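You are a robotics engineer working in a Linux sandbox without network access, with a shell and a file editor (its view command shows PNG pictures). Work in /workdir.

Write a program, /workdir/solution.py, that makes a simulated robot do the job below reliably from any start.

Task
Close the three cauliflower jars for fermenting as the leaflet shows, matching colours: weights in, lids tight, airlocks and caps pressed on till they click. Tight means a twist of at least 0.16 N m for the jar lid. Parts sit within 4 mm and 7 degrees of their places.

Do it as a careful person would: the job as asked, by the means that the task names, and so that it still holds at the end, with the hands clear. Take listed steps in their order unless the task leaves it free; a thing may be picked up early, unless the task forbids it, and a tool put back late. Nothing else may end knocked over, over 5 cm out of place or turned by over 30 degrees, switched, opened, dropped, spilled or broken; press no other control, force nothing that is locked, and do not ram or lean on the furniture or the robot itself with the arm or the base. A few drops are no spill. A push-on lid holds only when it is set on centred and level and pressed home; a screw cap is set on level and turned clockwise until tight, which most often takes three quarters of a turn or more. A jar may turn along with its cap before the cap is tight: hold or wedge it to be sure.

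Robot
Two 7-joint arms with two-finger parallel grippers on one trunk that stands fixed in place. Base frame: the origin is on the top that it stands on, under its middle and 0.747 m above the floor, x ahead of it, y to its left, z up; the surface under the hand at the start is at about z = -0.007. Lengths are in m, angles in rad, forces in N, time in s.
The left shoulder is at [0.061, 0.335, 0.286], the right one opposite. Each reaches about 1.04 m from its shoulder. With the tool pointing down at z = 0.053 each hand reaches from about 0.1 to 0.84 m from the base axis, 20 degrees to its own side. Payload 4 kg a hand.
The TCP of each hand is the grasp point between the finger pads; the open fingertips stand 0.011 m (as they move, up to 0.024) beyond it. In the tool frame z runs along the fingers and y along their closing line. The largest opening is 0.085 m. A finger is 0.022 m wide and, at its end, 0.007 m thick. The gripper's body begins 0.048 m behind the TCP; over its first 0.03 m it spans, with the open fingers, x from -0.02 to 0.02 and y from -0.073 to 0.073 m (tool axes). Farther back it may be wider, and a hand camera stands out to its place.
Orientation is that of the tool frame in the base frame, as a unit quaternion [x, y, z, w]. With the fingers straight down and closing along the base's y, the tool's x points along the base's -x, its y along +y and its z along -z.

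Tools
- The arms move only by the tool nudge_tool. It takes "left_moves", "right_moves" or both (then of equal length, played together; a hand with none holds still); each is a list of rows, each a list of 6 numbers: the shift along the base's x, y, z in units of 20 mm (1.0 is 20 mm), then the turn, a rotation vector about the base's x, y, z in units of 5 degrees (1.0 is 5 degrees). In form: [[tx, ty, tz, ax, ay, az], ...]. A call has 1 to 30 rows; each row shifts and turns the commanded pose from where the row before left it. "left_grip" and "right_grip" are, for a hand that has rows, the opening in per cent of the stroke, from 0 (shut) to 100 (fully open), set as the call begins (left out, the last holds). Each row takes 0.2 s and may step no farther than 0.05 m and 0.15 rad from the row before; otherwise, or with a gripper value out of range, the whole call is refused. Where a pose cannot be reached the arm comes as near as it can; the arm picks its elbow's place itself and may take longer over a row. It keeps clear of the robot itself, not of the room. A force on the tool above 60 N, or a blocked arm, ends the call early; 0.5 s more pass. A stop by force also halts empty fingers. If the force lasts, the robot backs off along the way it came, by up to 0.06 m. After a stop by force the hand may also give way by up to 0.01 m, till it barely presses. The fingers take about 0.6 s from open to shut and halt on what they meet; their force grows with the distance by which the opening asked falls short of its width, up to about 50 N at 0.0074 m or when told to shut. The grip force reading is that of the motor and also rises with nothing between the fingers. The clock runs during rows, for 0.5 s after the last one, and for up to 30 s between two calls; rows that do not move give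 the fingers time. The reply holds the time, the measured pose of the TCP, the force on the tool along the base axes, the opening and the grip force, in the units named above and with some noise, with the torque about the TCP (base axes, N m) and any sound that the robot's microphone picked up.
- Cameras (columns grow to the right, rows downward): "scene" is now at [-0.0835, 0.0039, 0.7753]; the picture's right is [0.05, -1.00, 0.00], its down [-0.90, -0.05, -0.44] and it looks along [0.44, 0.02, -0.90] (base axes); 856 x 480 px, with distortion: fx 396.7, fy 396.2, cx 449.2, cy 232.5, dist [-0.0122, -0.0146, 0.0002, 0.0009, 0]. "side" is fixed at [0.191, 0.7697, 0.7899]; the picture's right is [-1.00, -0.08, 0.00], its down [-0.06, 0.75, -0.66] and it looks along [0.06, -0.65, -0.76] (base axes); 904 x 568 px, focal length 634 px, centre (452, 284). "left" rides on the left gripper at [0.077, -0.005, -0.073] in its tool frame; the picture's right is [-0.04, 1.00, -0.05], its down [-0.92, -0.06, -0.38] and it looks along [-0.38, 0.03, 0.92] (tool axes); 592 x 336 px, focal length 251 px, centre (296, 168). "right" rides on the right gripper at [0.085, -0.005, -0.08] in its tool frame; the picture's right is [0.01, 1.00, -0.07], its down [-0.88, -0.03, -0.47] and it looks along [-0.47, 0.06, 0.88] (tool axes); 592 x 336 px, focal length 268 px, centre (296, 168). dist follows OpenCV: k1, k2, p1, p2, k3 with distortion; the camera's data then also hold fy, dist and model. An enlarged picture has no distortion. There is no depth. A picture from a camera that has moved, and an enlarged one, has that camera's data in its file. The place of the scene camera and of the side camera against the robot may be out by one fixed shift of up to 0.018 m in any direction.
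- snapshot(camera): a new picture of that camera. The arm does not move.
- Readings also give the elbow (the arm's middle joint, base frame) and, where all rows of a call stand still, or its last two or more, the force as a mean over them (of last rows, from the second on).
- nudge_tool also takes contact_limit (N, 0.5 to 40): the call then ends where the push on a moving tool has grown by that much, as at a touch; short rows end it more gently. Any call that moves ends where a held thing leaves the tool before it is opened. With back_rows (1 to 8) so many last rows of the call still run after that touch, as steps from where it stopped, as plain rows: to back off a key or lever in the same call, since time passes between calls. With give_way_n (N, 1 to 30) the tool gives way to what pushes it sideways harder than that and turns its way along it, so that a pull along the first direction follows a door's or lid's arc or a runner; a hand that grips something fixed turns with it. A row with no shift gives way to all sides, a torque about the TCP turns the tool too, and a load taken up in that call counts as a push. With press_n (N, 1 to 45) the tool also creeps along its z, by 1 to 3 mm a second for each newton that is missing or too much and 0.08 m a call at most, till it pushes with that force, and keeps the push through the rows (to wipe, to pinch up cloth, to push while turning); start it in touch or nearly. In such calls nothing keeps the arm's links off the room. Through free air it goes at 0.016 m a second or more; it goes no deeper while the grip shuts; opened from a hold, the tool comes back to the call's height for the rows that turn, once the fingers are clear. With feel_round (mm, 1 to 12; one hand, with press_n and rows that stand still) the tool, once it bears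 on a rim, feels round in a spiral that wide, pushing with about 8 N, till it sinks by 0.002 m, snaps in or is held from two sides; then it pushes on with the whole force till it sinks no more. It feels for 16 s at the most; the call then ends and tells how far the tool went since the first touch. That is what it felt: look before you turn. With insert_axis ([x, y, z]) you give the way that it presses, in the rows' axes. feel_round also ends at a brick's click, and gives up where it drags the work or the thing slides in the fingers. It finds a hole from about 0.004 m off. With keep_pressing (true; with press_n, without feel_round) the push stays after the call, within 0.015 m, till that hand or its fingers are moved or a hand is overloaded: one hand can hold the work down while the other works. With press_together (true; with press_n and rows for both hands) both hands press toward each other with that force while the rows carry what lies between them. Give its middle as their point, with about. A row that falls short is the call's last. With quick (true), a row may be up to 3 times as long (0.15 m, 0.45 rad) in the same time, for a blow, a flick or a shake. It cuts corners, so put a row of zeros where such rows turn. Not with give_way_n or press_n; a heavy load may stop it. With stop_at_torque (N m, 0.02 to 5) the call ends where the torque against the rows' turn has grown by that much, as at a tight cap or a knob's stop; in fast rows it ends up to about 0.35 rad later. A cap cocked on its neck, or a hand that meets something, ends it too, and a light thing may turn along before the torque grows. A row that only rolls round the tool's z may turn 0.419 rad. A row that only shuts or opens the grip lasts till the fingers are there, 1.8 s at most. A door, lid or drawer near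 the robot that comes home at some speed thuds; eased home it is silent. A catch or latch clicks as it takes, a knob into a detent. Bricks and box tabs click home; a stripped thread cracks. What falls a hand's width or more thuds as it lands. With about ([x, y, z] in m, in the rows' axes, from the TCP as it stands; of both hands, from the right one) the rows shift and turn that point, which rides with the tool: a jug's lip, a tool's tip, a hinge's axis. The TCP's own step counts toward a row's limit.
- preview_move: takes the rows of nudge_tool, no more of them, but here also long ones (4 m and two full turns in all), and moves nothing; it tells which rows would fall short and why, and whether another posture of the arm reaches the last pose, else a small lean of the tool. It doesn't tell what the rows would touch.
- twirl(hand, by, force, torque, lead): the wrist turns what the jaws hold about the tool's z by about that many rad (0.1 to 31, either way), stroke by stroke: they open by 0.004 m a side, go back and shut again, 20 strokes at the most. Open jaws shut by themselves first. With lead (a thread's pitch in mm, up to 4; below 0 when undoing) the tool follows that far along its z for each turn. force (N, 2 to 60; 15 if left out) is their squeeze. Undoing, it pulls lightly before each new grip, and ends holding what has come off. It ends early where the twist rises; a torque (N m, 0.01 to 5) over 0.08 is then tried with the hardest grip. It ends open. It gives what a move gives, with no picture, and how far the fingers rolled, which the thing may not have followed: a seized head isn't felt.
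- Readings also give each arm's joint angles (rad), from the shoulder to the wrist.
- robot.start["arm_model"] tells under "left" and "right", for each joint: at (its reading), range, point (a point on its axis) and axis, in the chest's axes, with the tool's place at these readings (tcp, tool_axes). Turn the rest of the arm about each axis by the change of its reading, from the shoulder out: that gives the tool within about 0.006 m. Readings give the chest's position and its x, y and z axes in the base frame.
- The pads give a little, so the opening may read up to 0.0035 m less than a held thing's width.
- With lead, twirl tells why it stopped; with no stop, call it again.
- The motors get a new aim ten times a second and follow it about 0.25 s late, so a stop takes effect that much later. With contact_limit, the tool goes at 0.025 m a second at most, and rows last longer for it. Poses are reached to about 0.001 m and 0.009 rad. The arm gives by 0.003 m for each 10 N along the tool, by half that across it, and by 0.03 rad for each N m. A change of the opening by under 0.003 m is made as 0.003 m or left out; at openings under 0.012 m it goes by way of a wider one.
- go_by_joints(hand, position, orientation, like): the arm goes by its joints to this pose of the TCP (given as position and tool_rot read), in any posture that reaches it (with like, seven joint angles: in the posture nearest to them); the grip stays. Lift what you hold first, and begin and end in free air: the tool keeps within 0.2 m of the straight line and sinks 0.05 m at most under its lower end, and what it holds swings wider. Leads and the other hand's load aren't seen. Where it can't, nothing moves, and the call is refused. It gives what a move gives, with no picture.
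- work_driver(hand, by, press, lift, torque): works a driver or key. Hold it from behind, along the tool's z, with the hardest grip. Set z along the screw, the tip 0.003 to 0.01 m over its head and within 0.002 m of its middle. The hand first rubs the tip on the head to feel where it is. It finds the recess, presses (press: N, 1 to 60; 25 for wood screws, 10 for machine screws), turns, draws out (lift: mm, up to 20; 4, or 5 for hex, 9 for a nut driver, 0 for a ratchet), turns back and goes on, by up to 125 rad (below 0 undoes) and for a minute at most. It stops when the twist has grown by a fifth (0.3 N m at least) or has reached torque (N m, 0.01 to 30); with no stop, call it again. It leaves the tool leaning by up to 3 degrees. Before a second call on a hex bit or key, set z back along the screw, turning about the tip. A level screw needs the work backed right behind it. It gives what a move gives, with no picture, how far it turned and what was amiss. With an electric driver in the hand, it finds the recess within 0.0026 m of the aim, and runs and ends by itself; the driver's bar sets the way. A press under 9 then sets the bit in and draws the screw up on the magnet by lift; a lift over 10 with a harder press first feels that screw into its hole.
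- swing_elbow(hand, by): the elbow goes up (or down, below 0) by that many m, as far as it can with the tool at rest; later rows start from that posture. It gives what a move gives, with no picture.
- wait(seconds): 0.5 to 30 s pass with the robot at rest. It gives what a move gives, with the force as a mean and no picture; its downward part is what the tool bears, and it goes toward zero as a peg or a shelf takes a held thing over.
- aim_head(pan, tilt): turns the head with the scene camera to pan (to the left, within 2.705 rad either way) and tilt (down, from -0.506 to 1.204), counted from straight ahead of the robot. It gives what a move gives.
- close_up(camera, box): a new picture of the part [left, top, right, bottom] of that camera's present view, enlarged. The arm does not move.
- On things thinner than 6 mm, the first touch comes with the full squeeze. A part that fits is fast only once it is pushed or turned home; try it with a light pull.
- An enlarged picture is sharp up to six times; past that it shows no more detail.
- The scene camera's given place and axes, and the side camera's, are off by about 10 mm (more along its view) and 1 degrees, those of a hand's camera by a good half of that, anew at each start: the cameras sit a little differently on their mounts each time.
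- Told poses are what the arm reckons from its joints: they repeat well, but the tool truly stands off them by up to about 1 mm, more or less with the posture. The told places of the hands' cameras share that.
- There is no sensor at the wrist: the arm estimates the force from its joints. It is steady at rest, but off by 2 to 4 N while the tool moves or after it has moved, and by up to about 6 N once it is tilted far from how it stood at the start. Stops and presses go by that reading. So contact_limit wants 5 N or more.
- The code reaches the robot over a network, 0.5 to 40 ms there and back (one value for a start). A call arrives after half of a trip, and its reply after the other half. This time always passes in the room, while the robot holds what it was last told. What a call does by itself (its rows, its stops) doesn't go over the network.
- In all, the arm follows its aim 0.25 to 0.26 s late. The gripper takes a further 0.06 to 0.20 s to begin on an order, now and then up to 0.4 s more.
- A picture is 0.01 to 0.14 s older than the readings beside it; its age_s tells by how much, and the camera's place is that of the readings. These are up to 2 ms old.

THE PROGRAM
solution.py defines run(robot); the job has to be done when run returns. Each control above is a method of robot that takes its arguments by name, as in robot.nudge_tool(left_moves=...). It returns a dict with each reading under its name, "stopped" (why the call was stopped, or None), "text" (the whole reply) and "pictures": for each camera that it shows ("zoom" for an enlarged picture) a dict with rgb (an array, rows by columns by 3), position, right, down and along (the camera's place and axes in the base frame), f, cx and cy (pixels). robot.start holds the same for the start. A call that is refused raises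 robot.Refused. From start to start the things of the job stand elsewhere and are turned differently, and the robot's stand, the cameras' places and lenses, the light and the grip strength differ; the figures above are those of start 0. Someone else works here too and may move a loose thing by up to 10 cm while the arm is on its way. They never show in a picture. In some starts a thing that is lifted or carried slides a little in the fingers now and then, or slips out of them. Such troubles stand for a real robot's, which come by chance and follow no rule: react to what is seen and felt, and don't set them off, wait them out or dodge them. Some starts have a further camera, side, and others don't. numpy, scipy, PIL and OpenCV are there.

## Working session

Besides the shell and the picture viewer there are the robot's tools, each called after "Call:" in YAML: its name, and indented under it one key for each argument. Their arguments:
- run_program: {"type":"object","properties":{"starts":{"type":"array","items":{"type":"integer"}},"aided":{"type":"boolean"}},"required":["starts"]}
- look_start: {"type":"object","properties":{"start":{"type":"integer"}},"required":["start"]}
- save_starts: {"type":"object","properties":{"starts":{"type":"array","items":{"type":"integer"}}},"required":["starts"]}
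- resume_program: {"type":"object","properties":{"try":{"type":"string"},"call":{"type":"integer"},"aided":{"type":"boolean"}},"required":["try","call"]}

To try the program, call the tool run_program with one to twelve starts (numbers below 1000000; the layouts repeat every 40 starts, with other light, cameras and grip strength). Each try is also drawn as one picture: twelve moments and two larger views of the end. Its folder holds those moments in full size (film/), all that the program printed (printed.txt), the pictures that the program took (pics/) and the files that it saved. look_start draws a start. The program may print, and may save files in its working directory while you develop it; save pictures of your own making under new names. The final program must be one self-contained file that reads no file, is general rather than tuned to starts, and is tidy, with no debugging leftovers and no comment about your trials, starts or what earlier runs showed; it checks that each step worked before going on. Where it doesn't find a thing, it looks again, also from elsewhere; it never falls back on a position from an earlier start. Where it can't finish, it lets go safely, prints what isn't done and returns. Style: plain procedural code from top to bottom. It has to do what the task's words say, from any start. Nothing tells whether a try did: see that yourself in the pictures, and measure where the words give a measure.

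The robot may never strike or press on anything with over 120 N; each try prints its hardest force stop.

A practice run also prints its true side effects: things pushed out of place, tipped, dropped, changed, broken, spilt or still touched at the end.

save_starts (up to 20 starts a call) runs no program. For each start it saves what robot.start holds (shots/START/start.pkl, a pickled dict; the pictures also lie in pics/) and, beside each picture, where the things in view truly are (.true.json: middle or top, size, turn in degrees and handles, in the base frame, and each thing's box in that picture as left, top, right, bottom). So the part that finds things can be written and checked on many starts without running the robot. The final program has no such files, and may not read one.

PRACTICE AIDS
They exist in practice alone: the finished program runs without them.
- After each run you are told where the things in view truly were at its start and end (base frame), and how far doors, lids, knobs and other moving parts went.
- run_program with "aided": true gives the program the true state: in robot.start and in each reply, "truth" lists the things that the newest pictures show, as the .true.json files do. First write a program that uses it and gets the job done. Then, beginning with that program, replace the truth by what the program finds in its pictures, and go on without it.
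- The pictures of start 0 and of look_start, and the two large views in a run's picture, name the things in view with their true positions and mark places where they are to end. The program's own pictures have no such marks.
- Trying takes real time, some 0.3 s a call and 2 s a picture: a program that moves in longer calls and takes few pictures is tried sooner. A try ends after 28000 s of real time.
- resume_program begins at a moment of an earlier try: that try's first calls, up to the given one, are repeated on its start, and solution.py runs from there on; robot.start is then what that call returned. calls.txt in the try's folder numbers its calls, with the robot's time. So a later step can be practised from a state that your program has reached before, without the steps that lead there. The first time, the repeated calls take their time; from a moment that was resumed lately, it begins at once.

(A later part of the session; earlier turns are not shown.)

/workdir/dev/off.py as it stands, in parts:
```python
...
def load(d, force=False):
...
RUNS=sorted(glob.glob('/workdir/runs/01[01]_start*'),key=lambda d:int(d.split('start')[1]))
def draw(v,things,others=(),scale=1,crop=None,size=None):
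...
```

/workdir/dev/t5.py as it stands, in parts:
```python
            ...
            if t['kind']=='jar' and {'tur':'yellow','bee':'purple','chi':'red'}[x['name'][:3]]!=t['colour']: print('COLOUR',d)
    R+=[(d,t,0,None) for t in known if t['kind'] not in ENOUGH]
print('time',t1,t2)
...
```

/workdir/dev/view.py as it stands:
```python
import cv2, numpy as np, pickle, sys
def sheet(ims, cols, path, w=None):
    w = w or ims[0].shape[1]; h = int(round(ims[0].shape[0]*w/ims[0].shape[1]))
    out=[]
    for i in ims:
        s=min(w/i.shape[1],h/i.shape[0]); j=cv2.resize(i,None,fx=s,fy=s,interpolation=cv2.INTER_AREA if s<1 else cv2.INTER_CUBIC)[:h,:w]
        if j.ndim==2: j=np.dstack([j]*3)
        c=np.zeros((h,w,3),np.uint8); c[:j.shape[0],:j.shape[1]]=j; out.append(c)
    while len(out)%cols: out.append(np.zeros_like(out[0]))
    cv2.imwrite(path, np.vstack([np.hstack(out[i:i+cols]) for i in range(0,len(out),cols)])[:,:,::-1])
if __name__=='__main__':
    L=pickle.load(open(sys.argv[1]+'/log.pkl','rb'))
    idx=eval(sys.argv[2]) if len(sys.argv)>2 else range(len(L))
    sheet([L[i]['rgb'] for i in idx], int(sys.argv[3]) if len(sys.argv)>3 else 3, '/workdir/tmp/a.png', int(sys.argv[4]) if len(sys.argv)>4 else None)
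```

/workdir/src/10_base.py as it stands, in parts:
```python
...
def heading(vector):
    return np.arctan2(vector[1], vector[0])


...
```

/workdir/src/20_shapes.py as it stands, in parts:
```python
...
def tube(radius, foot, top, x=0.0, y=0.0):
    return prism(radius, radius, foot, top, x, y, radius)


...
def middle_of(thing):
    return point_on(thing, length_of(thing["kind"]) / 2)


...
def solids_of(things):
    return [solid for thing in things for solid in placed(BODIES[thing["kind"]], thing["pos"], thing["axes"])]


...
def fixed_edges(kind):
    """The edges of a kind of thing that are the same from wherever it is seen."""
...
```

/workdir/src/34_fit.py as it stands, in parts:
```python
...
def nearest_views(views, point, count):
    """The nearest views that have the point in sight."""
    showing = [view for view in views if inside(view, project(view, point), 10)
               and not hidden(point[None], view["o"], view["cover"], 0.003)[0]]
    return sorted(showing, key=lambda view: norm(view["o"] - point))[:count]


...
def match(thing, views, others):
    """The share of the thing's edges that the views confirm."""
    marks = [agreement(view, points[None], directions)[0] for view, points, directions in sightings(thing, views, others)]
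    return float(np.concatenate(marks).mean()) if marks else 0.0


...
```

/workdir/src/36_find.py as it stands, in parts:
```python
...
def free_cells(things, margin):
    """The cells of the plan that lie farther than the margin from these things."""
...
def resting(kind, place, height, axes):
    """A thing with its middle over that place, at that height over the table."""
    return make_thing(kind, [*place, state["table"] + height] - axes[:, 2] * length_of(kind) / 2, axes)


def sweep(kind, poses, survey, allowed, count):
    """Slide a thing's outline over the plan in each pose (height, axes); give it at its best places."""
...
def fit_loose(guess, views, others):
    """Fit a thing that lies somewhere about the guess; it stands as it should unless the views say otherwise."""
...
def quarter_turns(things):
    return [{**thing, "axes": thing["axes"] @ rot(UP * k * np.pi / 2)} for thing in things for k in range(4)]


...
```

```bash
cd /workdir; sed -i "s/if t\['kind'\] not in ENOUGH\]/if t['kind'] not in ENOUGH or t['kind']=='stands']/" dev/t5.py; cat >> dev/t5.py <<'EOF'
for d in RUNS:
    print(d[-7:],*[np.mean([middle_of(r[1])-r[3]['centre'] for r in R if r[0]==d and r[3] and r[1]['pos'][1]*s>0.13],0).round(4)*1000 for s in (1,-1)],end=' |')
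EOF
python3 dev/t5.py | tail -6; cat > dev/t9.py <<'EOF'
exec(open('/workdir/dev/off.py').read())
d='runs/010_start10'; V,cloud,T=load(d); known=pickle.load(open(d+'/found.pkl','rb'))[0]; c=np.array([0.201, 0.459, 0.006])
state['table']=known[0]['pos'][2]+0.0007; state['boards']=known[-2:]
known=[k for k in known[:-2] if k['kind']!='weight']
sv={'views':V}
G=sweep('weight',[(0.01,np.eye(3)),(0.018,np.eye(3))],sv,free_cells(known,0.01),8); print([g['pos'] for g in G])
f=fit_loose(resting('weight',c[:2],0.015,np.eye(3)),V,solids_of(known)); print(f)
sheet([draw(v,[f],crop=c,size=0.1) for v in nearest_views(V,c,6)],6,'tmp/a.png',250)
EOF
python3 dev/t9.py
```

```text
stands 20 match [0.05 0.07 0.07 0.07 0.09 0.22]
press 19 match [0.55 0.56 0.56 0.58 0.6  0.68]
stands [(-26, -179), (-28, -97), (-17, -98), (-29, -1), (-27, 2), (-27, -100), (-36, 5), (-22, -99), (-29, 178), (-35, 171), (-19, 176), (-29, 10), (-27, 7), (-23, 4), (-28, -1), (-29, -2), (-33, 11), (-24, 1), (-27, 179), (-33, 5)]
small board [(33, 96), (30, -95), (-33, 90), (32, -99), (33, -98), (28, 92), (25, -95), (37, -97), (27, 112), (24, -104), (41, -104), (27, 94), (31, 104), (37, 90), (31, -92), (31, -95), (23, -95), (38, 91), (33, 97), (27, -93)]
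large board [(-27, 91), (-28, -97), (-17, -98), (-29, 89), (-27, 92), (-27, -100), (-36, 95), (-22, -98), (-29, -92), (-35, -100), (-19, -94), (-29, 100), (-27, 96), (-23, 95), (-28, -91), (-29, -92), (-33, 101), (-24, 91), (-27, 89), (-33, 94)]
_start0 [-0.   0.3 -0.7] [ 0.1 -0.  -1.4] |_start1 [ 0.2  0.6 -0.8] [-0.   0.3 -0.9] |_start2 [-1.  -1.9  1.3] [ 0.2 -0.9 -0.1] |_start3 [ 0.9 -0.1  0.4] [ 0.5 -0.2 -0.2] |_start4 [-0.4  0.5  0.5] [-0.5  0.6  0.5] |_start5 [ 0.2 -0.1  0.3] [ 0.1 -0.6 -0. ] |_start6 [-0.1 -0.3 -0.4] [-0.7 -0.6 -0.4] |_start7 [ 0.2 -0.5  0.3] [-0.1  0.2  0.4] |_start8 [-1.2 -0.3 -0.2] [ 0.5  0.4 -0.7] |_start9 [ 0.9 -0.4 -0.3] [ 0.5 -0.4  0. ] |start10 [-0.7 -0.6  0.1] [-0.3  0.7  0.1] |start11 [0.  0.  0.9] [-0.   0.8  0.3] |start12 [ 0.3  0.1 -0.4] [-0.   0.2 -0.3] |start13 [-0.4 -0.   0.5] [-0.3  0.3  0.9] |start14 [ 0.1  0.3 -0.3] [ 0.5  0.4 -0.1] |start15 [ 0.6 -0.1 -0.2] [-0.6  0.2 -0.4] |start16 [ 0.3 -0.  -0.3] [ 1.1 -0.5 -0. ] |start17 [-0.4  0.9 -0.6] [ 1.1  0.4 -1. ] |start18 [ 0.7  1.  -0.4] [ 0.5  0.1 -0.8] |start19 [ 0.1  0.7 -0.2] [-0.5  0.  -0.2] |[array([ 0.296,  0.51 , -0.001]), array([ 0.196, -0.142, -0.001]), array([ 0.202,  0.458, -0.001]), array([ 0.378, -0.11 , -0.001]), array([ 0.368, -0.286, -0.001]), array([ 0.37 , -0.196, -0.001]), array([ 0.364,  0.28 , -0.009]), array([ 0.204, -0.33 , -0.009])]
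{'kind': 'weight', 'colour': None, 'pos': array([ 0.2036,  0.458 , -0.003 ]), 'axes': array([[ 0.9575,  0.0596, -0.2823],
       [-0.0373,  0.9958,  0.0837],
       [ 0.2861, -0.0696,  0.9557]]), 'match': 0.36177222568516765}
```

View /workdir/tmp/a.png

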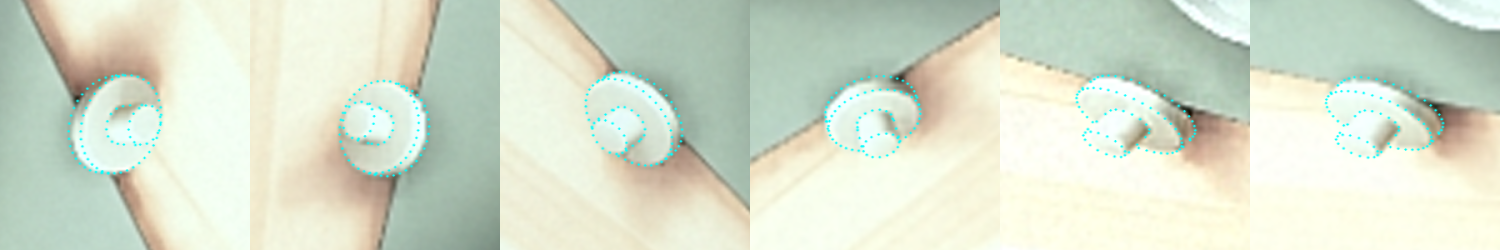

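```bash
cd /workdir; cat > dev/t9.py <<'EOF'
exec(open('/workdir/dev/off.py').read())
from scipy.optimize import minimize
for d in [RUNS[i] for i in (4,5,8,13,16,17,19)]:
    V,cloud,T=load(d); known=pickle.load(open(d+'/found.pkl','rb'))[0]
    b=[k for k in known if k['kind']=='large board'][0]; O=solids_of([k for k in known if k['kind'] in ('lid','airlock','weight','cap')])
    s=max(quarter_turns([{**b,'kind':'stands'}]),key=lambda t:t['axes'][0,1])
    V=nearest_views(V,s['pos']+0.1*s['axes'][:,1],6)
    def f(p):
        p=p/1e3; xs=[p[0]+k*(0.088+p[2]) for k in (-1,0,1)]
        BODIES['stands']=[tube(0.011+p[3],0.008,0.028+p[4],x,0.0995+p[1]) for x in xs]; MARKS['stands']=[tube(0.006+p[5],0.028+p[4],0.028+p[4],x,0.0995+p[1]) for x in xs]; fixed_edges.cache_clear()
        return -match(s,V,O)
    p0=min([np.array([0,y,0,0,0,0.]) for y in range(-16,8)],key=f)
    r=minimize(f,p0,method='Nelder-Mead',options=dict(initial_simplex=p0+np.vstack([np.zeros(6),np.eye(6)]),maxfev=150))
    print(d[-7:],r.x.round(1),round(-r.fun,2),round(np.degrees(heading(b['axes'][:,0]))))
EOF
python3 dev/t9.py
```

```text
_start4 [-0.3 -9.1 -0.2 -0.1  0.4 -0.2] 0.82 2
_start5 [  0.8 -10.3  -0.1   0.2   0.   -0.2] 0.71 170
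_start8 [  0.6 -10.1  -0.4  -0.1   0.    0.2] 0.68 178
start13 [ 0.  -8.7 -0.3 -0.1  0.2  0.2] 0.73 5
start16 [-0.3 -8.7 -0.3  0.   0.4  0.2] 0.72 11
start17 [ 0.  -8.   0.3  0.1 -0.9  0.2] 0.72 1
start19 [-0.5 -8.3  0.  -0.3  0.2  0.2] 0.66 4
```

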